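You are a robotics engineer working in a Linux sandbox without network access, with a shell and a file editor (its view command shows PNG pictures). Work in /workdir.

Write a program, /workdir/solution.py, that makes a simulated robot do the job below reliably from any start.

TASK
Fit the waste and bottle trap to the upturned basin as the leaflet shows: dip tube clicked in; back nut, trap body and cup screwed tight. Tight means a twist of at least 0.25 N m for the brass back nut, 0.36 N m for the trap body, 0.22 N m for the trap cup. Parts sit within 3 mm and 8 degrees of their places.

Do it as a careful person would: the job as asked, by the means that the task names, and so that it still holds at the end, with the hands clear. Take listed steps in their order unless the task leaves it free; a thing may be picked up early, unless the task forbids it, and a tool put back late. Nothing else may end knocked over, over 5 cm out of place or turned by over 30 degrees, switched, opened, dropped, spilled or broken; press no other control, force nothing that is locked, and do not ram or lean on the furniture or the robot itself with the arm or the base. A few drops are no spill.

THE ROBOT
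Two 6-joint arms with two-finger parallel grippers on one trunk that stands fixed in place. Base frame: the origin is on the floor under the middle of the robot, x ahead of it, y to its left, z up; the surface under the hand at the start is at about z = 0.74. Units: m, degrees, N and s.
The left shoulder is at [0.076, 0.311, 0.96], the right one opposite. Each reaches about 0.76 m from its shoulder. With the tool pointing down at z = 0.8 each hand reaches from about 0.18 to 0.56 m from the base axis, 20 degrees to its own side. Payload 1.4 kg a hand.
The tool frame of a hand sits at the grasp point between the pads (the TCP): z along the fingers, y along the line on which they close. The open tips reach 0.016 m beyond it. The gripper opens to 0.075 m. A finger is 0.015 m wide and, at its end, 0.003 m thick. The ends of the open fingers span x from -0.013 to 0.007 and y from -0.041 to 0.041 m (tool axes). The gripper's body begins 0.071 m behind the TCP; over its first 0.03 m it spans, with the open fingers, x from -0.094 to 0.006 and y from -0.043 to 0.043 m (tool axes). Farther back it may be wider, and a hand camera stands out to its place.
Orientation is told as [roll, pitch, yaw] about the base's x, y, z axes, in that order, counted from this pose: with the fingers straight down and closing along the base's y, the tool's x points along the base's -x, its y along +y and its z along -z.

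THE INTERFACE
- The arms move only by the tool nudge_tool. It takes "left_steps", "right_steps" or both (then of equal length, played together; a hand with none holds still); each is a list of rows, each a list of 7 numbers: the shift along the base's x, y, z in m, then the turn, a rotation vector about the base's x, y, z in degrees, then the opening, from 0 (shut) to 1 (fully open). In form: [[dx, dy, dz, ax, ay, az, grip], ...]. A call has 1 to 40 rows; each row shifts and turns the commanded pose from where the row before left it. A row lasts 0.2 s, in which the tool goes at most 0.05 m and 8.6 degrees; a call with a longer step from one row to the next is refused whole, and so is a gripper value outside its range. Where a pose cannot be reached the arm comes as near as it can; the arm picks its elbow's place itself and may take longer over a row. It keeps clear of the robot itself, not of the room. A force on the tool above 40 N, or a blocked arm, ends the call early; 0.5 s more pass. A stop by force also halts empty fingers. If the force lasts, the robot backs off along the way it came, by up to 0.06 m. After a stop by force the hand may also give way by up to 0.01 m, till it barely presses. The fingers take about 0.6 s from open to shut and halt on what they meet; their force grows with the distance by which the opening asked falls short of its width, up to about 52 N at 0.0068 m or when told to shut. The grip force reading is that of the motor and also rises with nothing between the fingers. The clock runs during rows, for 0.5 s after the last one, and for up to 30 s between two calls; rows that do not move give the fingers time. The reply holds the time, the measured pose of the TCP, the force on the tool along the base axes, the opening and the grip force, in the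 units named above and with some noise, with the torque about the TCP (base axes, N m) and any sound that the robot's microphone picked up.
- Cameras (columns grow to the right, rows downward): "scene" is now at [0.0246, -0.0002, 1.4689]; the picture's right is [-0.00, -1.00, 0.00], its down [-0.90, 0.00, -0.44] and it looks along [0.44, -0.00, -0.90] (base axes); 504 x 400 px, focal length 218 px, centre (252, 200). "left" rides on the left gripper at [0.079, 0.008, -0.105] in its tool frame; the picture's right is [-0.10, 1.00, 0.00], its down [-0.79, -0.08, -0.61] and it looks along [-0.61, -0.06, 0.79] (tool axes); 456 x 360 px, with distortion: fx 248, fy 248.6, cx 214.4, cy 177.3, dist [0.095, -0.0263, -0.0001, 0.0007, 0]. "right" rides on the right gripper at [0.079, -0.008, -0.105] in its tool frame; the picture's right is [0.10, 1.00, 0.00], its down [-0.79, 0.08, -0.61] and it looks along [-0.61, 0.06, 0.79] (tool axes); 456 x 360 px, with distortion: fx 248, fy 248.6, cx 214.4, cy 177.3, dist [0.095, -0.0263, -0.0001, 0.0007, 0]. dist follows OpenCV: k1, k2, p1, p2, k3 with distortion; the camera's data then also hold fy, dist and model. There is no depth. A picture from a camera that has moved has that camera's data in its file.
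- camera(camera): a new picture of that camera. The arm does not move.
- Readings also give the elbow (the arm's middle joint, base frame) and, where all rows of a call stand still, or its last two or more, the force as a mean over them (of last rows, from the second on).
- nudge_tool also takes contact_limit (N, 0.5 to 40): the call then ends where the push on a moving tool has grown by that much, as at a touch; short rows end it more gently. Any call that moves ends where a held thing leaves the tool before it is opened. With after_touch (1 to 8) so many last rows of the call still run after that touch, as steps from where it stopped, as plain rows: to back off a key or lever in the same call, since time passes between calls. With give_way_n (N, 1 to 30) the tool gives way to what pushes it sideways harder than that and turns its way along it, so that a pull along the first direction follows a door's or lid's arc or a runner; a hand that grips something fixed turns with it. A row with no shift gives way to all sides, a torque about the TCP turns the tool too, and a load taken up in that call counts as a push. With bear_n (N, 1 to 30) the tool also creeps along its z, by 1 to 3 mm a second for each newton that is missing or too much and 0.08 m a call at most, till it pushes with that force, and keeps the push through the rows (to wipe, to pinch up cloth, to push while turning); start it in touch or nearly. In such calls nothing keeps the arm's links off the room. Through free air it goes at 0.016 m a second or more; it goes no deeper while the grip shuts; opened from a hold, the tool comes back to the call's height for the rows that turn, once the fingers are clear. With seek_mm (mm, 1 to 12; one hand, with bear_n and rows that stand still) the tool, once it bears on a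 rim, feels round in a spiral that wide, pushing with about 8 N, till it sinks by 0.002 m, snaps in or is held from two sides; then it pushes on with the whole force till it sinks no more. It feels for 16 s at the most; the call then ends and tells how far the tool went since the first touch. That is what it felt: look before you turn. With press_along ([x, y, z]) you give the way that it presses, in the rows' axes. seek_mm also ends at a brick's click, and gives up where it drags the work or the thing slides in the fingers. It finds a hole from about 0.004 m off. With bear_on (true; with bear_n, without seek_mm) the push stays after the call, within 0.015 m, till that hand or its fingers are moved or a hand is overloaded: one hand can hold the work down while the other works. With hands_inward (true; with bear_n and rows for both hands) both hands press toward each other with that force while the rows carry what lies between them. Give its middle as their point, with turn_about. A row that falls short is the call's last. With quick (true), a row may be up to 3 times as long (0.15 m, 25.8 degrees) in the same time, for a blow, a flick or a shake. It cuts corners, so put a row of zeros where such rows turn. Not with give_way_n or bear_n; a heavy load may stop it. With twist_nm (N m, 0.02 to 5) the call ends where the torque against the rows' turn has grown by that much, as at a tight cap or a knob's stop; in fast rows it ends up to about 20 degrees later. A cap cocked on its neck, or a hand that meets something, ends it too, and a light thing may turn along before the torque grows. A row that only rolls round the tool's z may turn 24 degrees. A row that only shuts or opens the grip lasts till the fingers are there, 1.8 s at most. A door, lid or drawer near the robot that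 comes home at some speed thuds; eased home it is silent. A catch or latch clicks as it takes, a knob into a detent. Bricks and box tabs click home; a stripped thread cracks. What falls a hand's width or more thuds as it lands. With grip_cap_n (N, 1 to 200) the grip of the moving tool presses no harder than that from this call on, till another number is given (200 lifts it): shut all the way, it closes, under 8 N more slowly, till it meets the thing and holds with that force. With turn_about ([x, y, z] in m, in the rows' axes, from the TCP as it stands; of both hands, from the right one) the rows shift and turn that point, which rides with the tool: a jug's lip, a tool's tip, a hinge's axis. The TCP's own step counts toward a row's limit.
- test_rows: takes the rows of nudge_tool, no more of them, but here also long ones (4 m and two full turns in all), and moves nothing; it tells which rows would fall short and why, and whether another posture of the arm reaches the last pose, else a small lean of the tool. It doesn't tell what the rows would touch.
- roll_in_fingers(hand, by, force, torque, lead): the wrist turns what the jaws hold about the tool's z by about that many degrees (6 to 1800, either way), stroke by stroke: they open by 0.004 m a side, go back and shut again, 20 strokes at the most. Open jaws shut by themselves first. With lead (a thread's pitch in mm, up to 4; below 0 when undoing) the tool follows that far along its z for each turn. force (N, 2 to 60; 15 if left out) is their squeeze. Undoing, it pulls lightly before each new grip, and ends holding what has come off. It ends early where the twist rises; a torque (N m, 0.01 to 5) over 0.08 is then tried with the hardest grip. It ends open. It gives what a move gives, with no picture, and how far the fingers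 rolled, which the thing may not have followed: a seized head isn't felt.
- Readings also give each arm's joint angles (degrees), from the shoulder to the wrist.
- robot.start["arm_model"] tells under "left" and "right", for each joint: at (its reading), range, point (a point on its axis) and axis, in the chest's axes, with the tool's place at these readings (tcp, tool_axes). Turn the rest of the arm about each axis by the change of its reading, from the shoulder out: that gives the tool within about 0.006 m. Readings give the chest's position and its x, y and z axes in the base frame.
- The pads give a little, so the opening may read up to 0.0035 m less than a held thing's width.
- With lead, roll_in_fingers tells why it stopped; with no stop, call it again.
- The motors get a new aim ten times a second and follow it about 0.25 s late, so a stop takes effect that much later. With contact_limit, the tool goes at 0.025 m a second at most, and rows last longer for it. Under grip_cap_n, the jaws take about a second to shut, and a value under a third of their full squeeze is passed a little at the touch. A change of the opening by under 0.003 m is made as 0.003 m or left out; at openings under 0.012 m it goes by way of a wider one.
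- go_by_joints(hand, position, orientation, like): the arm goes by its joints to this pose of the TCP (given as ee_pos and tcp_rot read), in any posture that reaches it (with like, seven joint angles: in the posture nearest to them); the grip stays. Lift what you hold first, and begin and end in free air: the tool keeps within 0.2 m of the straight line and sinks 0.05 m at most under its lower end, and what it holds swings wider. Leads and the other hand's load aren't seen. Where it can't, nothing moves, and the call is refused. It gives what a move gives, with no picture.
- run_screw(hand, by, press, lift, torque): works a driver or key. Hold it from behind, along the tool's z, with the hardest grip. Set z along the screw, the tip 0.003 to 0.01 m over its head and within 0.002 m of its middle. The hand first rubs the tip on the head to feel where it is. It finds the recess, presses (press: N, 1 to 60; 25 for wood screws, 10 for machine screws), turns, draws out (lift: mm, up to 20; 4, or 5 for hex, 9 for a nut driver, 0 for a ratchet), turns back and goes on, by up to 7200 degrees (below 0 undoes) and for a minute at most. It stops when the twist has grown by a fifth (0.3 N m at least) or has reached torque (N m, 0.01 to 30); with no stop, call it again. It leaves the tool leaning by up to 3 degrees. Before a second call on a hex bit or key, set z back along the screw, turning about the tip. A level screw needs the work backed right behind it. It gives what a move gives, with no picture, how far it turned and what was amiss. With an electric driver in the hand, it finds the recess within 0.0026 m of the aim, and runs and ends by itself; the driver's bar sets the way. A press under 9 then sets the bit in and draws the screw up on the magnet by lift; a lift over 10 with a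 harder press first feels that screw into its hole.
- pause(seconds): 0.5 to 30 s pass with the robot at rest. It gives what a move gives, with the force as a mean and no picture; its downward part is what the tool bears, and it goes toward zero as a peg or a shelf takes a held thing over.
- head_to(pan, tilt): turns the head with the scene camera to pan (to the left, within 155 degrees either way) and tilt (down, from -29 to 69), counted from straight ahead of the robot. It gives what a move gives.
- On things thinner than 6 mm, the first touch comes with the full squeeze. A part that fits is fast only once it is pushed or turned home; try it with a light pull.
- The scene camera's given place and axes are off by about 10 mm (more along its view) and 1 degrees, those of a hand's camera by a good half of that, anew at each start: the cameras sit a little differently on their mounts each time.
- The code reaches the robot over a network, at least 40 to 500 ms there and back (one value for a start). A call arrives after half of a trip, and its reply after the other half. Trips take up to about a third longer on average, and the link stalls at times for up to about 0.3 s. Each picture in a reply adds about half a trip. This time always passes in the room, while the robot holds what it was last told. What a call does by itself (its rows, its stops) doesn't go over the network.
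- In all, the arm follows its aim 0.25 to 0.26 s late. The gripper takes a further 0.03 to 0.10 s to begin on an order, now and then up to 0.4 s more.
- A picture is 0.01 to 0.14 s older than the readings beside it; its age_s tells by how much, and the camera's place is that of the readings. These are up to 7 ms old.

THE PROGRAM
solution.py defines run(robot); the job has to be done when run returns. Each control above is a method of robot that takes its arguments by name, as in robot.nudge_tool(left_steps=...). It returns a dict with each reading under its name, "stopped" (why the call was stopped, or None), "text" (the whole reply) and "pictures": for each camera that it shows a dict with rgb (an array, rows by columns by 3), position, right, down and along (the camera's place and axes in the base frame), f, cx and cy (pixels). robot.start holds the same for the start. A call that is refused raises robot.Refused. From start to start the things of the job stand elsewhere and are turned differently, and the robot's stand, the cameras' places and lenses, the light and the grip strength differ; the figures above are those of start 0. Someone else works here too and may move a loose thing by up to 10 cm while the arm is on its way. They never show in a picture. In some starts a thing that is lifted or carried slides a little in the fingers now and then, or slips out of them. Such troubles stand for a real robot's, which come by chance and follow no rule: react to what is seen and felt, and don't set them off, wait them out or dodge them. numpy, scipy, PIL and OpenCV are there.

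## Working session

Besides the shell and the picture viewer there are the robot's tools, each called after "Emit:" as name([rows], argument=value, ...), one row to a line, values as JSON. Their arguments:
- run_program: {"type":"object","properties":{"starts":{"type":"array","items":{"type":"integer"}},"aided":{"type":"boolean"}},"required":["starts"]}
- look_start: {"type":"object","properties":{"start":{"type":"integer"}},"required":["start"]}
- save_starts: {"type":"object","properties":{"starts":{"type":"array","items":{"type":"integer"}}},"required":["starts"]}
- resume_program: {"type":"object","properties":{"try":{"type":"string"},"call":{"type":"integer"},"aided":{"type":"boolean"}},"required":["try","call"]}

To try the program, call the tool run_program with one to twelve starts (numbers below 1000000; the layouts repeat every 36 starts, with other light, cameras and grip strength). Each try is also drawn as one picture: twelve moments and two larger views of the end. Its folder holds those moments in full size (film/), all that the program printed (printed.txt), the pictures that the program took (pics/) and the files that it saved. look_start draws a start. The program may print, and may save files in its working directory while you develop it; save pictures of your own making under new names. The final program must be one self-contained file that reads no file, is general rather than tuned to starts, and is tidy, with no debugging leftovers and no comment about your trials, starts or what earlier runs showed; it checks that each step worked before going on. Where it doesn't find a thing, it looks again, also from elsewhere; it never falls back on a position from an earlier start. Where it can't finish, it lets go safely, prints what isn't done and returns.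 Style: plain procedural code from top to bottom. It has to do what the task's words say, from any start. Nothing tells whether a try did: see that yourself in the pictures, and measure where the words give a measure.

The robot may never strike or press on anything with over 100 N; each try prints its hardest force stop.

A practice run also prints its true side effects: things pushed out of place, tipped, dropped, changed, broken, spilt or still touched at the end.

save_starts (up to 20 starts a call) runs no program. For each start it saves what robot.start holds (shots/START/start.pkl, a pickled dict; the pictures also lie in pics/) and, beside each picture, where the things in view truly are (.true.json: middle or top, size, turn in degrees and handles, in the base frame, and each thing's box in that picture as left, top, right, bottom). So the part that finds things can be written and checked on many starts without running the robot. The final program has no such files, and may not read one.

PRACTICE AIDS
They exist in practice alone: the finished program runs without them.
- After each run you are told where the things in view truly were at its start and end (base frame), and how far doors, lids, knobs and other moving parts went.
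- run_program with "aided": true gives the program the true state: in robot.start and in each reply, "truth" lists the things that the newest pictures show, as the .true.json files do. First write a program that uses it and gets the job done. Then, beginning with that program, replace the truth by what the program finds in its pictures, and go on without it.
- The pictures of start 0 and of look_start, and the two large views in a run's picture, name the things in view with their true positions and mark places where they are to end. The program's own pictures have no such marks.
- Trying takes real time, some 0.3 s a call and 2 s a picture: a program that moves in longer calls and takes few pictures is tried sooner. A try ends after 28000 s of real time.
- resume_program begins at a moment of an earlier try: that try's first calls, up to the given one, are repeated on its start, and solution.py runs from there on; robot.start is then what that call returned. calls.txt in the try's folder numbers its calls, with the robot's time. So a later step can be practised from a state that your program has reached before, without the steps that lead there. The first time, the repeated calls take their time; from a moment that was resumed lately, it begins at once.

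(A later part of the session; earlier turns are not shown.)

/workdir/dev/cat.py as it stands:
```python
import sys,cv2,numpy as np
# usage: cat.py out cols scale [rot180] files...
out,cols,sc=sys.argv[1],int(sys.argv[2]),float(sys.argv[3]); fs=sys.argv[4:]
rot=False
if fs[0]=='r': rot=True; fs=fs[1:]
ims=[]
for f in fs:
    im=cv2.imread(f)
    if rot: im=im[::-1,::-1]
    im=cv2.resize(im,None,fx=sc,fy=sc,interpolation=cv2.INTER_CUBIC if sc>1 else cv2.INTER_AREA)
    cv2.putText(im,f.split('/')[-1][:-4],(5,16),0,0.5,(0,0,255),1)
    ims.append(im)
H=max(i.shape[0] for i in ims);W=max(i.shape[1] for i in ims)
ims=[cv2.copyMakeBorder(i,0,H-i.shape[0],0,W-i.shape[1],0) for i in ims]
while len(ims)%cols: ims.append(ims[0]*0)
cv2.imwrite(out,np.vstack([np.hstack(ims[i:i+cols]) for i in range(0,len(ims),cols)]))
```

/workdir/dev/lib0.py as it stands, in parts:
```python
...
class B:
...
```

View /workdir/dev/z.png

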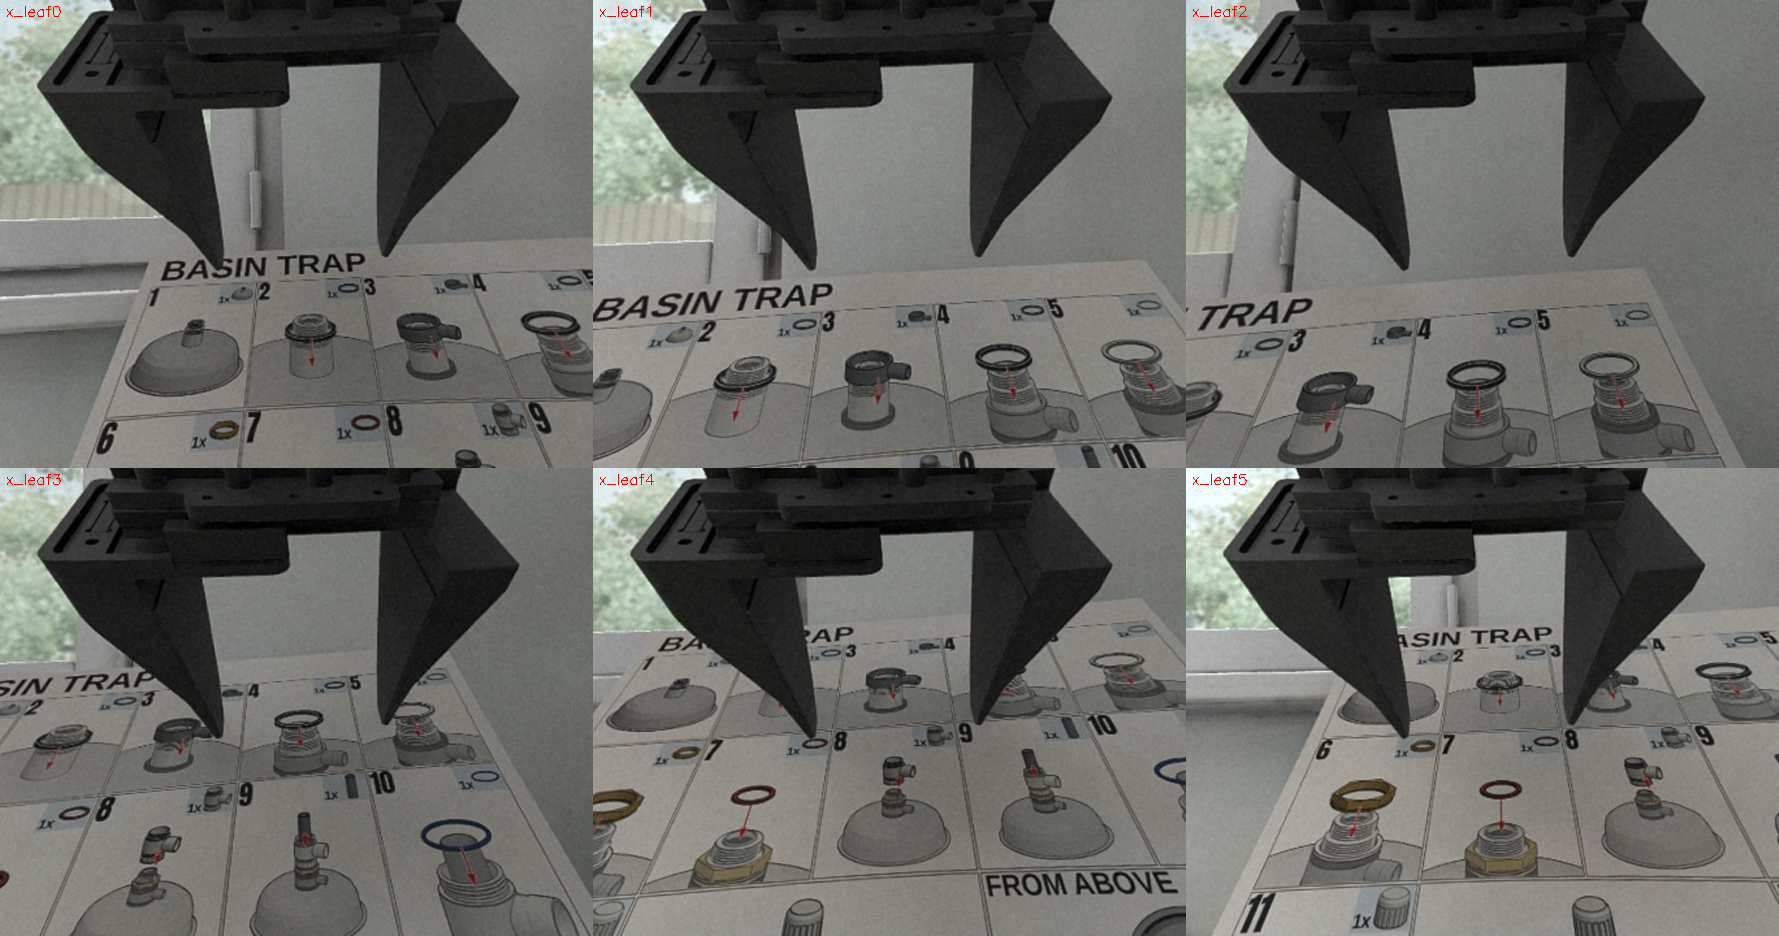

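View /workdir/dev/z2.png

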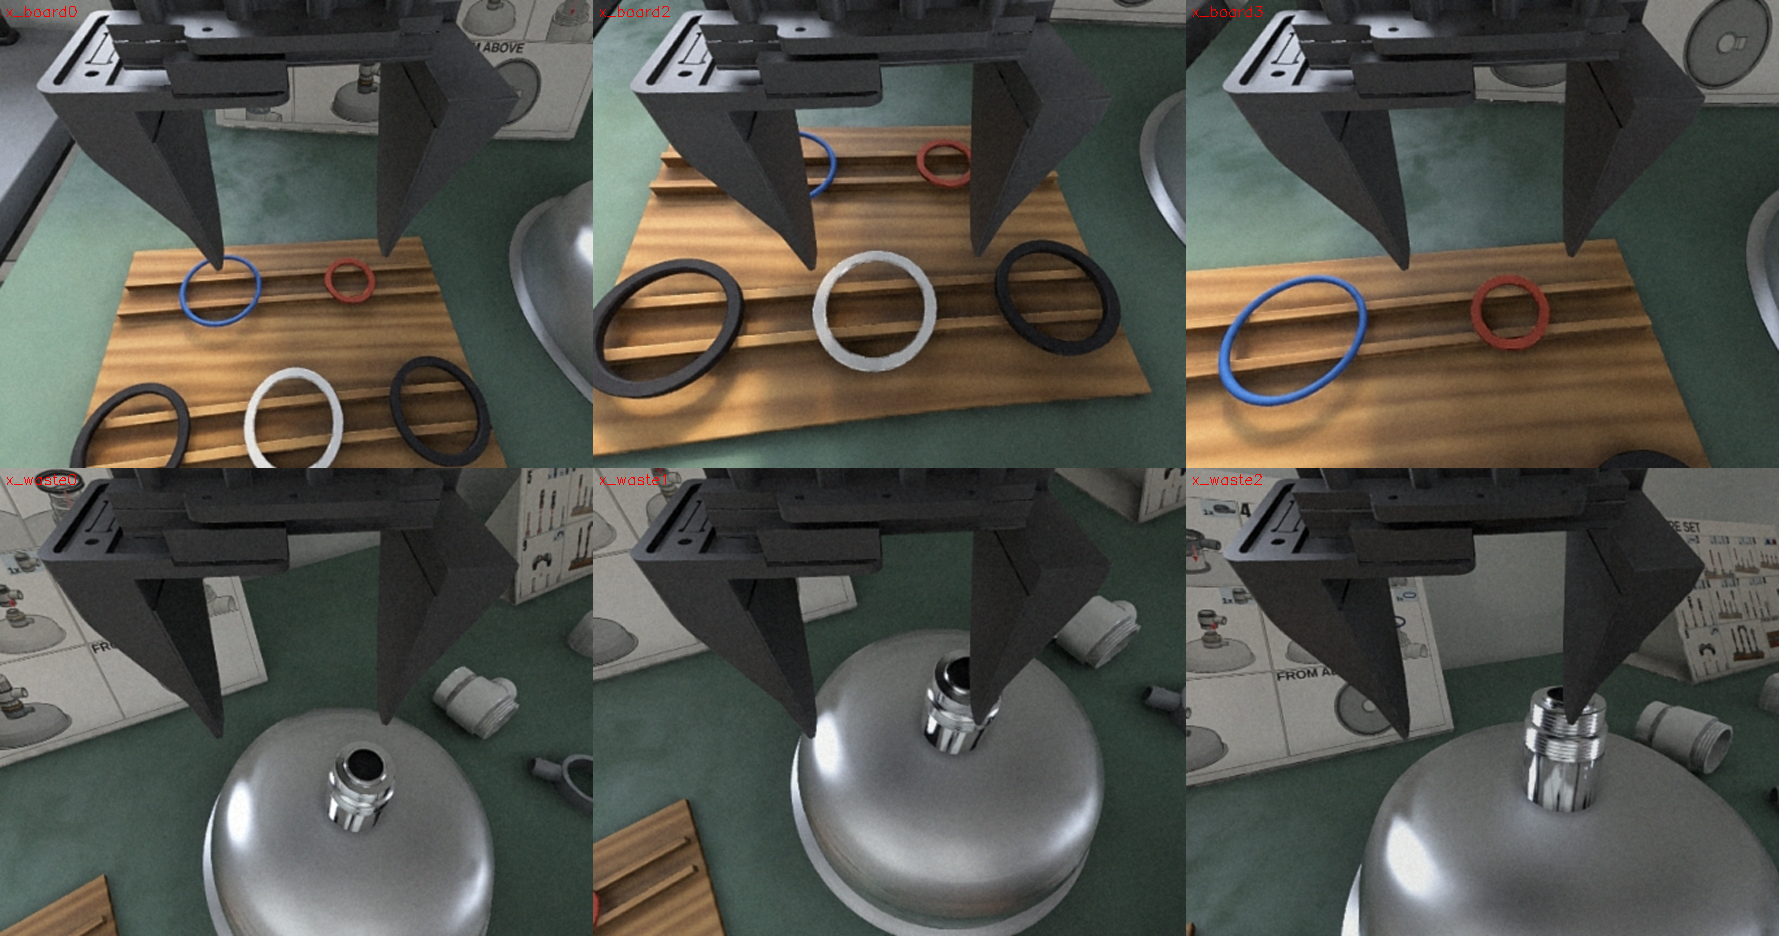

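View /workdir/dev/z3.png

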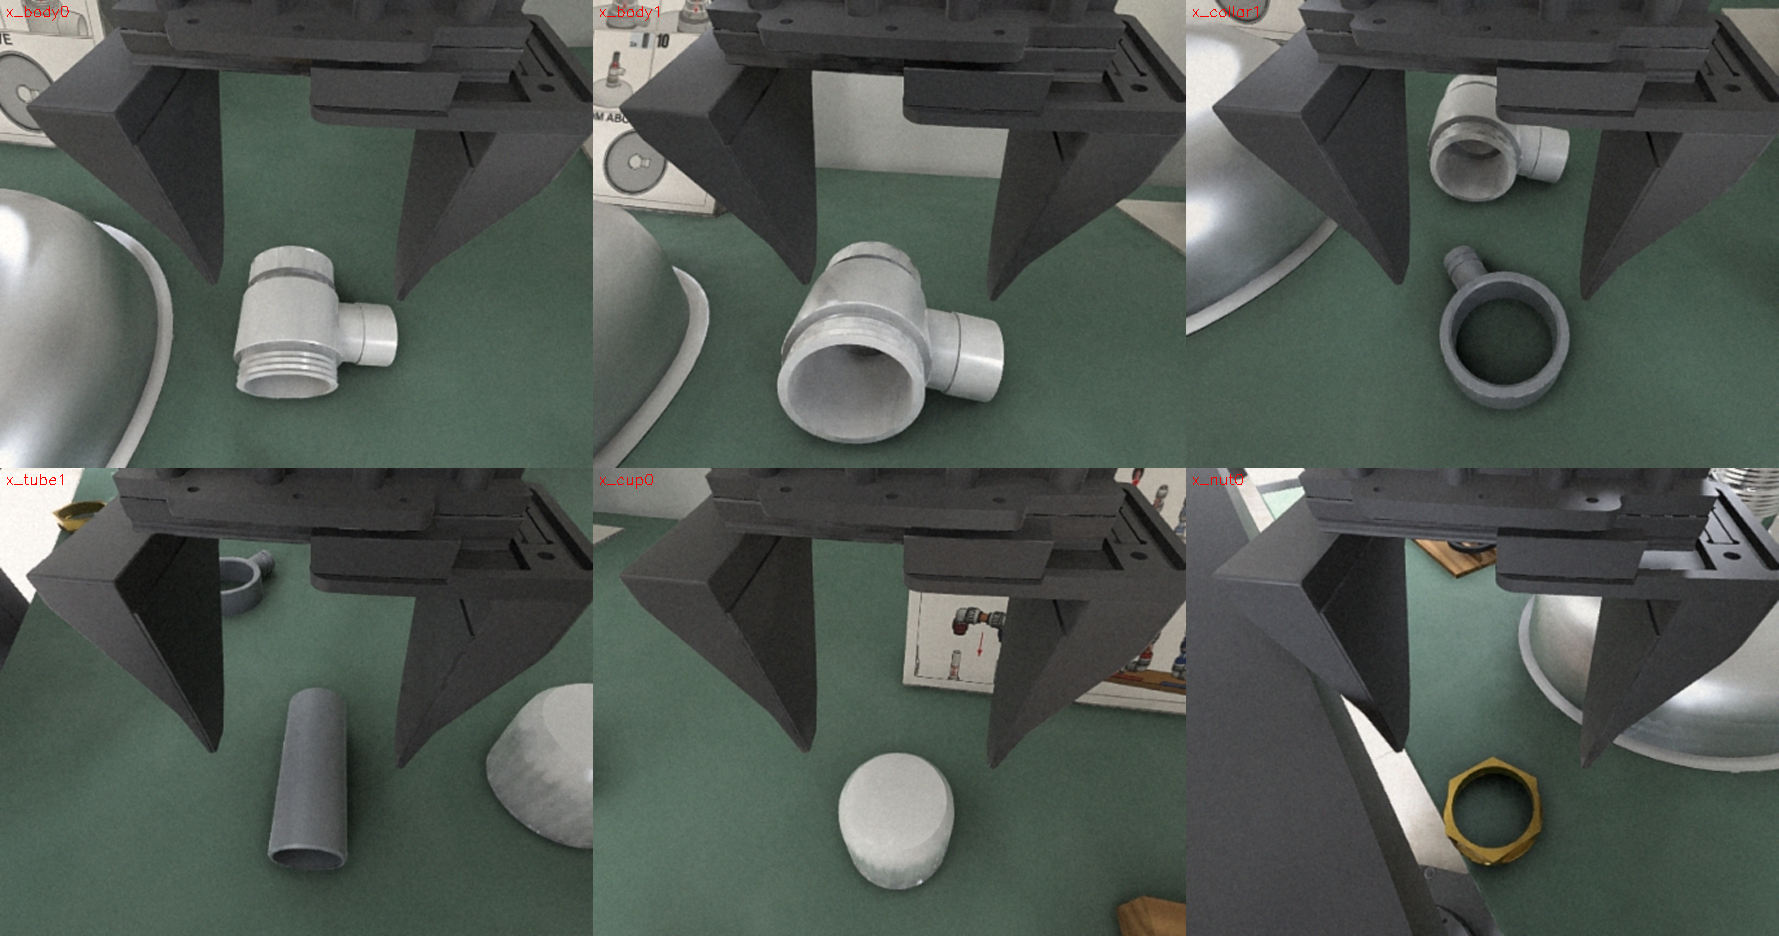

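```bash
cd /workdir
cat > solution.py <<'E'
import sys; sys.path.insert(0,'/workdir/dev')
from lib0 import *
def run(robot):
    b=B(robot); L=[]
    rng=np.random.default_rng(0)
    def go(h,p,rpy):
        r=b.go(h,p,rpy,quiet=True)
        L.append((h,b.cmd[h][0].copy(),b.cmd[h][1].copy(),{k:v for k,v in r.items() if k not in('pictures',)}))
    b.go('left',[0.25,0.55,1.0],[0,0,20])
    h='right'
    for c,rp in (([0.42,-0.2,0.95],[0,0,0]),([0.42,0.04,0.93],[0,0,45])):
        c=np.array(c);rp=np.array(rp,float)
        go(h,c,rp)
        for ax in range(3):
            for k in [2,4,6,8,10,12,14,16,12,8,4,0,-4,-8,-12,-16,-8,0]:
                d=np.zeros(3);d[ax]=k*0.001
                go(h,c+d,rp)
        for i in range(25):
            go(h,c+rng.normal(size=3)*0.012,rp+rng.normal(size=3)*[3,3,3]*[1,1,1]+[0,-4,0])
    pickle.dump((robot.start['arm_model'],L),open('mv.pkl','wb'))
E
```

```text
(no output)
```

Emit:
run_program(starts=[0])

```text
start 0: the program ran to its end; ended at 136 s after 161 calls; force stops 0; side effects: none; picture: runs/006_start0/film.png
truly, at the start (base frame, m): upturned steel basin middle [0.422, 0.043, 0.806], turned -89.0 degrees; thick rubber washer middle [0.347, 0.449, 0.757], turned -87.0 degrees; grey overflow collar middle [0.349, -0.194, 0.75], turned 37.0 degrees; thick rubber washer middle [0.356, 0.269, 0.757], turned -87.0 degrees; white plastic washer middle [0.351, 0.359, 0.755], turned -87.0 degrees; small red washer middle [0.446, 0.313, 0.755], turned -87.0 degrees; blue sealing ring middle [0.441, 0.413, 0.756], turned -87.0 degrees; brass back nut middle [0.208, -0.005, 0.745], turned -32.0 degrees; trap body middle [0.466, -0.178, 0.766], turned -84.0 degrees; grey dip tube middle [0.359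, -0.393, 0.756], turned -20.0 degrees; trap cup middle [0.473, -0.427, 0.764], turned -47.0 degrees; washer board middle [0.397, 0.361, 0.747], turned -87.0 degrees
truly, at the end (base frame, m): upturned steel basin middle [0.422, 0.043, 0.806], turned -89.0 degrees; thick rubber washer middle [0.347, 0.449, 0.757], turned -87.0 degrees; grey overflow collar middle [0.349, -0.194, 0.75], turned 37.0 degrees; thick rubber washer middle [0.356, 0.269, 0.757], turned -87.0 degrees; white plastic washer middle [0.351, 0.359, 0.755], turned -87.0 degrees; small red washer middle [0.446, 0.313, 0.755], turned -87.0 degrees; blue sealing ring middle [0.441, 0.413, 0.756], turned -87.0 degrees; brass back nut middle [0.208, -0.005, 0.745], turned -32.0 degrees; trap body middle [0.466, -0.178, 0.766], turned -84.0 degrees; washer board middle [0.397, 0.361, 0.747], turned -87.0 degrees; thread tape spool middle [0.35, 0.82, 0.748], turned -90.0 degrees; trap leaflet middle [0.744, 0.229, 0.873], turned -93.0 degrees
go left [0.25 0.55 1.  ] [0, 0, 20] -> [0.2491, 0.5506, 0.9998] [0.6, -0.8, 18.9] [-4.9, -5.8, -3.4] 0.075 None 1.3
```

```bash
cd /workdir; cat > dev/kin.py <<'E'
import numpy as np
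from scipy.spatial.transform import Rotation as Rot
np.set_printoptions(precision=4,suppress=True,linewidth=160)
R0=np.diag([-1.,1,-1]); CH=np.array([0,0,0.96]); J=[0,1,3,4,5,6]
def rot(rpy): return Rot.from_euler('xyz',rpy,degrees=True).as_matrix()@R0
def rpy(R): return Rot.from_matrix(R@R0).as_euler('xyz',degrees=True)
class Arm:
    def __init__(s,m):
        s.q0=np.radians(np.array(m['at'])[J]); s.P=np.array(m['point'])[J]+CH
        s.A=np.array(m['axis'])[J]; s.A/=np.linalg.norm(s.A,axis=1)[:,None]
        s.p=np.array(m['tcp'])+CH; s.R=Rot.from_matrix(np.array(m['tool_axes']).T).as_matrix()
        s.rng=np.radians(np.array(m['range'])[J])
    def fk(s,q,full=False):
        R=np.eye(3);t=np.zeros(3);Ps=[];As=[]
        for i in range(6):
            Ps.append(R@s.P[i]+t);As.append(R@s.A[i])
            Ri=Rot.from_rotvec(s.A[i]*(q[i]-s.q0[i])).as_matrix()
            t=t+R@(s.P[i]-Ri@s.P[i]);R=R@Ri
        p=R@s.p+t;Ps=np.array(Ps);As=np.array(As)
        Jc=np.vstack([np.cross(As,p-Ps).T,As.T])
        if full: return p,R@s.R,Jc,Ps,As
        return p,R@s.R,Jc
    def ik(s,p,R,q):
        q=np.array(q,float)
        for _ in range(30):
            p1,R1,Jc=s.fk(q)
            e=np.r_[p-p1,Rot.from_matrix(R@R1.T).as_rotvec()]
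            dq=np.linalg.solve(Jc.T@Jc+1e-7*np.eye(6),Jc.T@e); q=q+dq*min(1,0.4/max(abs(dq).max(),1e-9))
            if abs(e).max()<1e-6:break
        return q
E
cat > dev/a1.py <<'E'
import sys; sys.path.insert(0,'dev')
from kin import *; import pickle
am,L=pickle.load(open('runs/006_start0/mv.pkl','rb'))
a=Arm(am['right'])
X=[];Y=[]
for i,(h,p,R,r) in enumerate(L):
    qr=np.radians(np.array(r['right_joint angles'])[J])
    pf,Rf,Jc=a.fk(qr)
    pr=np.array(r['right_ee_pos']);Rr=rot(r['right_tcp_rot'])
    q=a.ik(pr,Rr,qr);qc=a.ik(p,R,qr)
    tau=Jc.T@np.r_[r['right_contact_force'],r['right_wrist_torque']]
    X.append(qc-q);Y.append(tau)
    if i<62 or 100<i<106: print(i,np.round((p-L[0 if i<80 else 80][1])*1e3,0),'err',np.round((pr-p)*1e3,1),'fk',np.round((pf-pr)*1e3,1),'cmd-q',np.round(np.degrees(qc-q),2),'tau',np.round(tau,2))
X=np.array(X);Y=np.array(Y)
for j in range(6):
    k=np.polyfit(X[:,j],Y[:,j],1);print(j,k,np.std(Y[:,j]-np.polyval(k,X[:,j])),np.degrees(np.percentile(X[:,j],[0,5,95,100])))
E
python3 dev/a1.py
```

```text
0 [0. 0. 0.] err [-7.2  2.   0.8] fk [ 0.2  0.2 -0.2] cmd-q [-0.25  0.74 -1.16 -0.49  0.45 -1.05] tau [ 0.21  1.34  2.5   1.67 -0.08 -0.03]
1 [2. 0. 0.] err [-4.1  2.6  4.2] fk [-0.  -0.3 -0.5] cmd-q [-0.27  1.1  -0.76 -0.12  0.46 -0.57] tau [-0.03  1.15  2.71  2.05  0.06 -0.06]
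2 [4. 0. 0.] err [-4.4  2.9  3.5] fk [ 0.2 -0.2  0.2] cmd-q [-0.33  1.17 -1.04  0.09  0.46 -0.53] tau [ 0.36  0.88  2.59  2.1  -0.15  0.02]
3 [6. 0. 0.] err [-2.7  3.2  3.8] fk [ 0.  -0.4 -0.1] cmd-q [-0.31  1.17 -0.92  0.37  0.46 -0.51] tau [ 0.37  1.18  2.63  1.9  -0.15  0.  ]
4 [8. 0. 0.] err [-2.2  3.7  2.9] fk [ 0.1 -0.2  0.1] cmd-q [-0.37  1.14 -1.06  0.65  0.43 -0.57] tau [ 0.27  1.13  2.5   1.84 -0.12  0.05]
5 [10.  0.  0.] err [-2.5  4.2  3.4] fk [ 0.2 -0.3 -0.2] cmd-q [-0.45  1.18 -1.02  0.57  0.44 -0.55] tau [ 0.39  1.49  2.89  2.01 -0.14  0.03]
6 [12.  0.  0.] err [-2.5  4.1  3.9] fk [-0.4  0.1  0. ] cmd-q [-0.44  1.3  -1.09  0.62  0.41 -0.54] tau [ 0.53  0.9   2.74  2.3  -0.2   0.05]
7 [14.  0.  0.] err [-2.1  3.9  3.4] fk [0.1 0.3 0.2] cmd-q [-0.4   1.22 -1.09  0.69  0.41 -0.5 ] tau [ 0.3   1.24  2.83  2.17 -0.11 -0.04]
8 [16.  0.  0.] err [-2.7  3.8  4.4] fk [-0.1 -0.  -0.1] cmd-q [-0.41  1.5  -1.31  0.73  0.39 -0.6 ] tau [ 0.3   1.06  2.74  2.2  -0.09 -0.02]
9 [12.  0.  0.] err [2.  3.8 4.3] fk [-0.4  0.1 -0.3] cmd-q [-0.26  0.19  0.8  -0.07  0.39 -0.46] tau [ 0.02 -0.47 -0.44 -0.16 -0.05  0.03]
10 [8. 0. 0.] err [ 1.2  2.8 -0.3] fk [-0.1 -0.   0.1] cmd-q [-0.17 -0.75  1.08 -0.55  0.36 -0.37] tau [-0.06 -0.88 -1.71 -1.22 -0.06  0.08]
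11 [4. 0. 0.] err [-0.1  1.8 -5.8] fk [ 0.3 -0.2  0. ] cmd-q [-0.07 -1.77  1.22 -1.    0.39 -0.26] tau [-0.13 -0.83 -2.4  -1.96 -0.04  0.11]
12 [0. 0. 0.] err [ 0.5  1.7 -6. ] fk [ 0.3 -0.2 -0.6] cmd-q [-0.04 -2.02  1.52 -1.15  0.41 -0.13] tau [-0.03 -0.91 -2.65 -2.13 -0.11  0.14]
13 [-4.  0.  0.] err [-0.4  1.1 -5.8] fk [ 0.3 -0.2 -0.1] cmd-q [ 0.02 -1.73  1.08 -1.    0.41 -0.08] tau [-0.29 -0.81 -2.55 -2.05  0.04  0.04]
14 [-8.  0.  0.] err [-1.3  0.2 -6.8] fk [ 0.1  0.1 -0.1] cmd-q [ 0.11 -1.55  0.52 -0.72  0.44  0.11] tau [-0.42 -0.9  -2.47 -1.89  0.09  0.04]
15 [-12.   0.   0.] err [ 0.5 -0.2 -6.5] fk [ 0.1 -0.1  0.1] cmd-q [ 0.21 -1.86  1.06 -0.85  0.41  0.22] tau [-0.38 -0.81 -2.43 -1.88  0.09  0.  ]
16 [-16.   0.   0.] err [ 1.  -1.  -5.8] fk [-0.3 -0.2 -0.4] cmd-q [ 0.34 -1.81  1.14 -0.88  0.39  0.34] tau [-0.31 -0.53 -2.35 -1.97  0.09  0.03]
17 [-8.  0.  0.] err [-5.1 -0.9 -4.4] fk [-0.1  0.2 -0. ] cmd-q [ 0.11  0.11 -1.39  0.14  0.39  0.11] tau [-0.13  0.81  1.45  0.89  0.07 -0.03]
18 [0. 0. 0.] err [-0.8  1.5  5.6] fk [-0.   0.2  0.1] cmd-q [-0.03  1.65 -1.1   0.9   0.46 -0.13] tau [-0.05  0.82  2.22  1.71  0.07 -0.09]
19 [0. 2. 0.] err [-2.2  0.3  4.3] fk [-0.  -0.2 -0.3] cmd-q [ 0.04  1.51 -1.26  0.66  0.39  0.04] tau [-0.01  0.81  2.44  1.95  0.07 -0.15]
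20 [0. 4. 0.] err [-1.5 -1.4  3. ] fk [ 0.  -0.4 -0.1] cmd-q [ 0.3   1.36 -1.33  0.8   0.41  0.3 ] tau [-0.04  0.98  2.62  2.01  0.1  -0.16]
21 [0. 6. 0.] err [-1.5 -2.8  3. ] fk [ 0.2 -0.2  0.3] cmd-q [ 0.48  1.45 -1.47  0.85  0.41  0.58] tau [-0.02  0.88  2.34  1.79  0.05 -0.19]
22 [0. 8. 0.] err [-0.3 -2.9  4. ] fk [-0.1  0.2 -0.3] cmd-q [ 0.5   1.24 -0.9   0.59  0.39  0.8 ] tau [-0.12  0.8   2.43  1.97  0.15 -0.23]
23 [ 0. 10.  0.] err [-1.  -1.9  4.3] fk [-0.1 -0.1 -0.6] cmd-q [ 0.37  1.37 -1.05  0.63  0.48  0.77] tau [-0.33  0.89  2.3   1.76  0.21 -0.21]
24 [ 0. 12.  0.] err [-1.4 -2.9  3.2] fk [ 0.1 -0.3  0.3] cmd-q [ 0.47  1.33 -1.27  0.67  0.43  0.77] tau [-0.38  0.84  2.52  2.04  0.24 -0.25]
25 [ 0. 14.  0.] err [-1.9 -2.4  3.2] fk [-0.2 -0.1 -0.3] cmd-q [ 0.37  1.42 -1.42  0.73  0.42  0.78] tau [-0.16  1.16  2.63  1.93  0.22 -0.26]
26 [ 0. 16.  0.] err [-0.7 -2.9  4.4] fk [ 0.2 -0.3 -0. ] cmd-q [ 0.5   1.39 -1.06  0.62  0.47  0.9 ] tau [ 0.1   1.11  2.5   1.83  0.01 -0.17]
27 [ 0. 12.  0.] err [-0.6  0.2  4.4] fk [-0.1 -0.1  0. ] cmd-q [ 0.09  1.01 -0.47  0.3   0.4   0.29] tau [-0.12  0.68  1.53  1.1   0.12 -0.1 ]
28 [0. 8. 0.] err [-0.1  3.3  4.2] fk [ 0.2 -0.4  0.2] cmd-q [-0.3   0.77 -0.13  0.29  0.37 -0.2 ] tau [ 0.2   0.15  0.61  0.55 -0.07 -0.02]
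29 [0. 4. 0.] err [0.7 4.5 4.4] fk [ 0.2 -0.1 -0. ] cmd-q [-0.39  0.51  0.33  0.09  0.37 -0.69] tau [-0.12 -0.29 -0.28 -0.08 -0.02  0.03]
30 [0. 0. 0.] err [1.6 4.7 4.1] fk [ 0.4 -0.3  0.3] cmd-q [-0.35  0.3   0.59  0.03  0.37 -1.05] tau [ 0.   -0.31 -0.35 -0.15 -0.13  0.1 ]
31 [ 0. -4.  0.] err [1.8 5.2 3.4] fk [0.1 0.2 0.2] cmd-q [-0.39  0.02  0.85 -0.13  0.43 -1.09] tau [-0.18 -0.74 -1.3  -0.82 -0.06  0.12]
32 [ 0. -8.  0.] err [1.9 5.  2.8] fk [-0.1 -0.1 -0.3] cmd-q [-0.38 -0.22  1.05 -0.32  0.39 -1.08] tau [ 0.39 -0.65 -1.39 -0.99 -0.27  0.15]
33 [  0. -12.   0.] err [1.3 4.2 1.2] fk [-0.1  0.1 -0.2] cmd-q [-0.3  -0.45  0.98 -0.43  0.39 -1.  ] tau [ 0.3  -0.8  -1.5  -0.99 -0.25  0.21]
34 [  0. -16.   0.] err [ 0.4  3.  -0.4] fk [-0.1 -0.  -0.4] cmd-q [-0.16 -0.58  0.74 -0.49  0.38 -0.96] tau [ 0.09 -0.83 -1.91 -1.38 -0.17  0.15]
35 [ 0. -8.  0.] err [-0.2 -2.8 -0.3] fk [ 0.1 -0.4 -0.5] cmd-q [ 0.57 -0.12  0.05 -0.25  0.38  0.17] tau [-0.22 -0.31 -0.83 -0.6   0.06 -0.  ]
36 [0. 0. 0.] err [-2.5 -2.6 -0.4] fk [ 0.3 -0.2 -0.4] cmd-q [ 0.38  0.32 -0.69 -0.05  0.41  0.88] tau [-0.32  0.23  0.5   0.36  0.19 -0.11]
37 [0. 0. 2.] err [-2.7 -2.3 -2.2] fk [ 0.3  0.2 -0.2] cmd-q [ 0.34  0.38 -1.19  0.39  0.41  0.74] tau [-0.02  0.77  1.45  0.95  0.08 -0.13]
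38 [0. 0. 4.] err [-1.1 -2.2 -2.2] fk [-0.2  0.4 -0.2] cmd-q [ 0.39  0.32 -1.04  0.61  0.43  0.79] tau [-0.03  1.17  2.02  1.25  0.07 -0.14]
39 [0. 0. 6.] err [-1.9 -2.1 -4.1] fk [0.2 0.3 0.2] cmd-q [ 0.32  0.42 -1.64  1.    0.36  0.72] tau [ 0.11  1.25  2.04  1.19  0.01 -0.16]
40 [0. 0. 8.] err [-1.1 -1.9 -3.6] fk [0.1 0.2 0.2] cmd-q [ 0.35  0.33 -1.38  0.94  0.44  0.75] tau [-0.1   1.17  1.95  1.17  0.17 -0.18]
41 [ 0.  0. 10.] err [-1.6 -2.1 -4.1] fk [0.1 0.3 0.1] cmd-q [ 0.32  0.47 -1.71  1.11  0.34  0.72] tau [-0.06  1.16  2.    1.2   0.14 -0.19]
42 [ 0.  0. 12.] err [-1.1 -1.8 -2.6] fk [0.2 0.2 0.4] cmd-q [ 0.32  0.55 -1.46  1.    0.39  0.72] tau [-0.38  0.66  1.64  1.24  0.21 -0.2 ]
43 [ 0.  0. 14.] err [-1.2 -1.8 -2.6] fk [0.2 0.1 0.2] cmd-q [ 0.33  0.48 -1.36  0.88  0.41  0.73] tau [ 0.24  0.78  2.19  1.74 -0.03 -0.16]
44 [ 0.  0. 16.] err [-0.9 -1.5 -1.5] fk [ 0.  -0.1  0.1] cmd-q [ 0.28  0.58 -1.24  0.85  0.37  0.68] tau [-0.03  1.01  1.97  1.33  0.07 -0.19]
45 [ 0.  0. 12.] err [-0.7 -1.6  2.4] fk [-0.2 -0.   0.2] cmd-q [ 0.3   0.43 -0.11 -0.13  0.37  0.7 ] tau [-0.31  0.25  1.01  0.93  0.17 -0.15]
46 [0. 0. 8.] err [ 0.9 -1.3  5.8] fk [-0.1  0.1  0. ] cmd-q [ 0.31  0.38  0.81 -0.59  0.37  0.71] tau [-0.5  -0.57 -0.85 -0.46  0.2  -0.09]
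47 [0. 0. 4.] err [ 0.1 -1.2  5.7] fk [-0.2 -0.2 -0. ] cmd-q [ 0.3   0.28  0.89 -0.86  0.44  0.7 ] tau [-0.26 -0.84 -1.33 -0.77  0.09 -0.09]
48 [0. 0. 0.] err [ 0.2 -1.2  5.9] fk [ 0.3 -0.1  0.2] cmd-q [ 0.26  0.25  0.98 -0.95  0.34  0.66] tau [-0.13 -0.82 -1.24 -0.66  0.03 -0.05]
49 [ 0.  0. -4.] err [ 0.5 -0.9  5.9] fk [ 0.2 -0.3  0.2] cmd-q [ 0.27  0.2   1.06 -0.95  0.44  0.67] tau [-0.31 -0.86 -1.28 -0.69  0.07 -0.05]
50 [ 0.  0. -8.] err [ 0.5 -1.1  5.5] fk [-0.  -0.2  0.3] cmd-q [ 0.26  0.22  0.94 -0.87  0.34  0.66] tau [ 0.01 -0.9  -1.21 -0.57 -0.03 -0.02]
51 [  0.   0. -12.] err [ 0.  -1.5  5.1] fk [-0.3  0.   0. ] cmd-q [ 0.32  0.18  0.88 -0.97  0.39  0.71] tau [-0.15 -0.61 -1.05 -0.61  0.06 -0.05]
52 [  0.   0. -16.] err [ 1.1 -0.8  6. ] fk [0.1 0.4 0.2] cmd-q [ 0.27  0.22  1.07 -0.88  0.42  0.67] tau [ 0.02 -0.78 -1.13 -0.57 -0.08 -0.03]
53 [ 0.  0. -8.] err [ 1.  -0.9 -1.8] fk [-0.  -0.3  0. ] cmd-q [ 0.28  0.23 -0.72  0.89  0.42  0.68] tau [-0.07  0.22  0.6   0.42  0.03 -0.1 ]
54 [0. 0. 0.] err [-1.4 -1.6 -5. ] fk [ 0.3 -0.1  0. ] cmd-q [ 0.26  0.33 -1.69  1.24  0.34  0.66] tau [ 0.1   0.65  1.62  1.21  0.03 -0.14]
55 [ 2. -2.  8.] err [-3.1 -1.2 -5.3] fk [-0.1  0.5 -0.1] cmd-q [ 0.42 -1.66  1.02 -1.77  0.74 -0.21] tau [-0.39 -1.08 -2.31 -1.58  0.1   0.02]
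56 [16. 11. -8.] err [-7.7 -0.6  4.3] fk [0.4 0.1 0. ] cmd-q [ 0.24  1.33 -1.14 -0.68  1.53  1.52] tau [ 0.14  1.03  2.21  1.66 -0.04 -0.16]
57 [-28.  -3. -15.] err [-2.2 -0.6 -0.9] fk [ 0.2 -0.4 -0.5] cmd-q [-0.4  -1.52  1.69 -2.21 -0.57  0.89] tau [ 0.37 -0.69 -1.88 -1.31 -0.09  0.02]
58 [ 5. 13. -2.] err [ 1.4 -0.9  4.2] fk [ 0.  -0.5  0.2] cmd-q [-0.37  1.38 -0.92  1.09 -1.56 -1.15] tau [ 0.23  1.    2.16  1.45  0.01 -0.  ]
59 [11.  1. -9.] err [-0.1  3.5  2.9] fk [ 0.2 -0.2  0.3] cmd-q [ 0.24  0.88 -0.61  0.75  1.79  0.32] tau [ 0.09  1.18  2.58  1.82 -0.06 -0.12]
60 [-12.  -3.  -2.] err [ 3.3 -0.8 -9. ] fk [-0.1 -0.2 -0.4] cmd-q [-0.38 -1.94  0.75  0.04 -1.66 -1.15] tau [ 0.1  -0.7  -2.07 -1.61 -0.09  0.15]
61 [-8. -2.  9.] err [-0.6 -1.1 -3.4] fk [-0.5  0.   0.1] cmd-q [-0.26 -1.6   1.46 -1.67 -1.28 -1.41] tau [-0.04 -0.75 -2.29 -1.72  0.01  0.11]
101 [0. 6. 0.] err [ -6.3 -77.6   2.9] fk [-0.4  0.2 -0.4] cmd-q [  6.91  25.98 -45.7   23.66  -0.82  -5.67] tau [-0.24  2.23  3.33  2.76  0.11 -0.09]
102 [0. 8. 0.] err [ -6.2 -78.5   1.7] fk [-0.3  0.3 -0.1] cmd-q [  6.96  25.96 -45.93  23.81  -0.81  -5.52] tau [-0.1   1.78  3.31  3.13  0.03 -0.09]
103 [ 0. 10.  0.] err [ -6.2 -79.7   1.9] fk [ 0.  -0.2 -0.1] cmd-q [  7.03  25.97 -45.85  23.72  -0.81  -5.35] tau [-0.22  2.04  3.21  2.79  0.14 -0.1 ]
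104 [ 0. 12.  0.] err [ -4.  -79.7   2.4] fk [ 0.2 -0.4  0. ] cmd-q [  7.14  26.05 -45.97  23.96  -0.83  -5.23] tau [-0.33  1.91  3.11  2.83  0.17 -0.18]
105 [ 0. 14.  0.] err [ -4.  -80.2   3.1] fk [-0.  -0.1 -0.3] cmd-q [  7.14  26.06 -45.82  23.79  -0.84  -5.22] tau [-0.23  2.11  3.34  3.04  0.11 -0.17]
0 [-0.4069 -0.0048] 0.26680150449821266 [-0.6623 -0.3932  7.4769  8.1989]
1 [-0.0304  0.1708] 1.1672479057342429 [-2.4159 -1.7336 26.5833 39.5653]
2 [0.6569 0.4794] 2.2647061161347573 [-76.4612 -45.9833   1.2875   1.8059]
3 [-0.7969  0.3655] 1.8931596233695975 [-3.0318 -1.6202 24.2546 37.2286]
4 [-1.1509  0.0051] 0.12186511082636543 [-2.4648 -1.5673  1.3241  1.9692]
5 [-0.5706 -0.0492] 0.09972556445329317 [-8.8705 -8.0818  0.907   1.9329]
```

```bash
cd /workdir; cat > dev/truth.py <<'E'
import json,pickle,numpy as np
SH={'upturned steel basin':'basin','brass back nut':'nut','grey overflow collar':'collar','trap body':'body','grey dip tube':'tube','trap cup':'cup','white plastic washer':'white','small red washer':'red','blue sealing ring':'blue','thick rubber washer':'rubber','washer board':'board'}
def truth(s):
    T={}
    for c in ('scene','left','right'):
        for t in json.load(open(f'/workdir/shots/{s}/pics/000_{c}.true.json'))['things']:
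            T[(t['name'],tuple(t['centre']))]=t
    out={}
    for (n,c),t in sorted(T.items()):
        n=SH.get(n,n)
        if n in out: n+='2'
        out[n]=t
    return out
E
cat > dev/a2.py <<'E'
import sys; sys.path.insert(0,'dev')
from truth import *
from kin import *
for s in range(36):
    T=truth(s)
    f=lambda n,sg:np.hypot(T[n]['centre'][0]-0.06,T[n]['centre'][1]-sg*0.3)
    b=np.array(T['basin']['centre'][:2])
    print(s,'basin',b,'L%.2f R%.2f |'%(f('basin',1),f('basin',-1)),' '.join('%s %.2f/%.2f'%(n,f(n,-1),f(n,1)) for n in('collar','nut','body','tube','cup')),'| wash %.2f-%.2f'%(min(f(n,1) for n in('rubber','rubber2','white')),f('blue',1)))
d=pickle.load(open('shots/0/start.pkl','rb'))
a=Arm(d['arm_model']['right'])
p,R,Jc,P,A=a.fk(np.radians([0,0,90,90,90,0]),True);print(p,R,P,A,sep='\n')
a=Arm(d['arm_model']['left'])
p,R,Jc,P,A=a.fk(np.radians([0,0,90,90,90,0]),True);print(p,R,P,A,sep='\n')
E
python3 dev/a2.py
```

```text
0 basin [0.422 0.043] L0.44 R0.50 | collar 0.31/0.57 nut 0.33/0.34 body 0.42/0.63 tube 0.31/0.75 cup 0.43/0.84 | wash 0.30-0.40
1 basin [0.516 0.041] L0.52 R0.57 | collar 0.30/0.63 nut 0.60/0.74 body 0.37/0.78 tube 0.48/0.78 cup 0.47/0.63 | wash 0.51-0.60
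2 basin [ 0.48  -0.015] L0.53 R0.51 | collar 0.71/0.87 nut 0.41/0.84 body 0.48/0.72 tube 0.67/0.74 cup 0.52/0.91 | wash 0.42-0.51
3 basin [ 0.44  -0.029] L0.50 R0.47 | collar 0.45/0.81 nut 0.50/0.92 body 0.27/0.61 tube 0.41/0.88 cup 0.67/0.93 | wash 0.33-0.43
4 basin [ 0.62  -0.152] L0.72 R0.58 | collar 0.32/0.80 nut 0.20/0.66 body 0.46/0.83 tube 0.36/0.52 cup 0.25/0.45 | wash 0.21-0.37
5 basin [0.53 0.04] L0.54 R0.58 | collar 0.45/0.37 nut 0.52/0.84 body 0.41/0.64 tube 0.34/0.80 cup 0.41/0.71 | wash 0.40-0.49
6 basin [0.48 0.14] L0.45 R0.61 | collar 0.35/0.50 nut 0.23/0.61 body 0.59/0.68 tube 0.44/0.50 cup 0.43/0.61 | wash 0.32-0.46
7 basin [ 0.438 -0.062] L0.52 R0.45 | collar 0.42/0.91 nut 0.53/0.77 body 0.50/0.91 tube 0.39/0.70 cup 0.45/0.81 | wash 0.29-0.38
8 basin [ 0.416 -0.033] L0.49 R0.45 | collar 0.56/0.73 nut 0.19/0.53 body 0.19/0.68 tube 0.32/0.85 cup 0.46/0.83 | wash 0.21-0.36
9 basin [0.43 0.09] L0.43 R0.54 | collar 0.29/0.40 nut 0.25/0.61 body 0.40/0.60 tube 0.53/0.75 cup 0.64/0.66 | wash 0.24-0.40
10 basin [ 0.371 -0.024] L0.45 R0.42 | collar 0.16/0.55 nut 0.19/0.70 body 0.30/0.67 tube 0.38/0.84 cup 0.42/0.67 | wash 0.25-0.33
11 basin [0.373 0.032] L0.41 R0.46 | collar 0.31/0.57 nut 0.19/0.54 body 0.32/0.78 tube 0.46/0.66 cup 0.49/0.78 | wash 0.21-0.32
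12 basin [0.471 0.047] L0.48 R0.54 | collar 0.30/0.68 nut 0.50/0.72 body 0.45/0.29 tube 0.63/0.87 cup 0.40/0.61 | wash 0.32-0.49
13 basin [0.466 0.077] L0.46 R0.55 | collar 0.72/0.83 nut 0.45/0.74 body 0.49/0.66 tube 0.23/0.53 cup 0.40/0.78 | wash 0.32-0.46
14 basin [ 0.435 -0.014] L0.49 R0.47 | collar 0.63/0.90 nut 0.39/0.77 body 0.33/0.62 tube 0.58/0.78 cup 0.24/0.68 | wash 0.31-0.42
15 basin [0.413 0.053] L0.43 R0.50 | collar 0.47/0.82 nut 0.57/0.82 body 0.26/0.71 tube 0.64/0.75 cup 0.44/0.70 | wash 0.27-0.37
16 basin [0.467 0.013] L0.50 R0.51 | collar 0.47/0.76 nut 0.24/0.71 body 0.25/0.48 tube 0.35/0.73 cup 0.38/0.62 | wash 0.36-0.49
17 basin [0.511 0.136] L0.48 R0.63 | collar 0.48/0.61 nut 0.40/0.71 body 0.72/0.76 tube 0.33/0.52 cup 0.64/0.77 | wash 0.34-0.46
18 basin [0.474 0.059] L0.48 R0.55 | collar 0.33/0.63 nut 0.37/0.80 body 0.49/0.63 tube 0.60/0.77 cup 0.52/0.85 | wash 0.31-0.43
19 basin [0.53 0.09] L0.51 R0.61 | collar 0.41/0.63 nut 0.38/0.74 body 0.55/0.68 tube 0.47/0.58 cup 0.57/0.86 | wash 0.30-0.41
20 basin [0.423 0.047] L0.44 R0.50 | collar 0.27/0.54 nut 0.25/0.77 body 0.39/0.61 tube 0.50/0.73 cup 0.34/0.71 | wash 0.31-0.41
21 basin [0.48 0.09] L0.47 R0.57 | collar 0.55/0.25 nut 0.26/0.67 body 0.72/0.77 tube 0.45/0.81 cup 0.59/0.77 | wash 0.28-0.43
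22 basin [0.355 0.149] L0.33 R0.54 | collar 0.42/0.56 nut 0.20/0.64 body 0.57/0.63 tube 0.31/0.68 cup 0.64/0.79 | wash 0.26-0.39
23 basin [0.522 0.018] L0.54 R0.56 | collar 0.69/0.78 nut 0.46/0.85 body 0.47/0.34 tube 0.36/0.61 cup 0.70/0.91 | wash 0.40-0.50
24 basin [0.41 0.03] L0.44 R0.48 | collar 0.49/0.90 nut 0.52/0.83 body 0.67/0.70 tube 0.38/0.74 cup 0.58/0.77 | wash 0.31-0.46
25 basin [0.42  0.088] L0.42 R0.53 | collar 0.44/0.59 nut 0.38/0.71 body 0.21/0.68 tube 0.29/0.51 cup 0.61/0.76 | wash 0.25-0.37
26 basin [0.469 0.024] L0.49 R0.52 | collar 0.33/0.61 nut 0.34/0.79 body 0.43/0.71 tube 0.66/0.85 cup 0.55/0.86 | wash 0.41-0.51
27 basin [0.486 0.032] L0.50 R0.54 | collar 0.30/0.59 nut 0.30/0.75 body 0.44/0.79 tube 0.49/0.68 cup 0.66/0.84 | wash 0.29-0.41
28 basin [ 0.43 -0.01] L0.48 R0.47 | collar 0.35/0.77 nut 0.24/0.74 body 0.26/0.62 tube 0.43/0.71 cup 0.49/0.85 | wash 0.24-0.36
29 basin [0.421 0.038] L0.45 R0.49 | collar 0.21/0.56 nut 0.32/0.61 body 0.48/0.66 tube 0.42/0.72 cup 0.28/0.77 | wash 0.25-0.37
30 basin [ 0.43 -0.06] L0.52 R0.44 | collar 0.27/0.43 nut 0.60/0.76 body 0.27/0.78 tube 0.46/0.81 cup 0.20/0.63 | wash 0.28-0.38
31 basin [0.421 0.083] L0.42 R0.53 | collar 0.22/0.69 nut 0.65/0.69 body 0.32/0.67 tube 0.22/0.58 cup 0.52/0.70 | wash 0.36-0.45
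32 basin [0.384 0.09 ] L0.39 R0.51 | collar 0.21/0.55 nut 0.34/0.54 body 0.44/0.79 tube 0.34/0.65 cup 0.53/0.72 | wash 0.27-0.42
33 basin [0.43 0.09] L0.43 R0.54 | collar 0.26/0.52 nut 0.21/0.70 body 0.36/0.33 tube 0.53/0.64 cup 0.40/0.66 | wash 0.29-0.39
34 basin [ 0.402 -0.057] L0.49 R0.42 | collar 0.60/0.78 nut 0.18/0.61 body 0.49/0.84 tube 0.37/0.69 cup 0.22/0.71 | wash 0.33-0.46
35 basin [ 0.364 -0.079] L0.49 R0.38 | collar 0.20/0.62 nut 0.30/0.83 body 0.26/0.73 tube 0.45/0.94 cup 0.40/0.76 | wash 0.27-0.36
[ 0.281  -0.3001  1.0437]
[[-1.      0.0001 -0.0001]
 [ 0.0001  1.      0.    ]
 [ 0.0001  0.     -1.    ]]
[[ 0.06   -0.3     0.9191]
 [ 0.08   -0.3     0.96  ]
 [ 0.08   -0.3     1.2241]
 [ 0.325  -0.3     1.284 ]
 [ 0.3645 -0.3     1.21  ]
 [ 0.325  -0.3     1.1747]]
[[ 0.      0.      1.    ]
 [ 0.0001  1.      0.    ]
 [ 0.0001  1.     -0.    ]
 [ 0.0001  1.      0.    ]
 [-1.      0.0001  0.0001]
 [-0.0001  0.     -1.    ]]
[0.281  0.3    1.0436]
[[-1.      0.0001 -0.    ]
 [ 0.0001  1.     -0.0001]
 [ 0.     -0.0001 -1.    ]]
[[0.06   0.3    0.9191]
 [0.08   0.2999 0.96  ]
 [0.08   0.3    1.224 ]
 [0.325  0.3    1.284 ]
 [0.3645 0.2999 1.2099]
 [0.325  0.3    1.1747]]
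[[ 0.      0.     -1.    ]
 [ 0.      1.      0.    ]
 [ 0.      1.     -0.    ]
 [ 0.      1.     -0.    ]
 [ 1.     -0.0001 -0.    ]
 [ 0.0001  0.      1.    ]]
```

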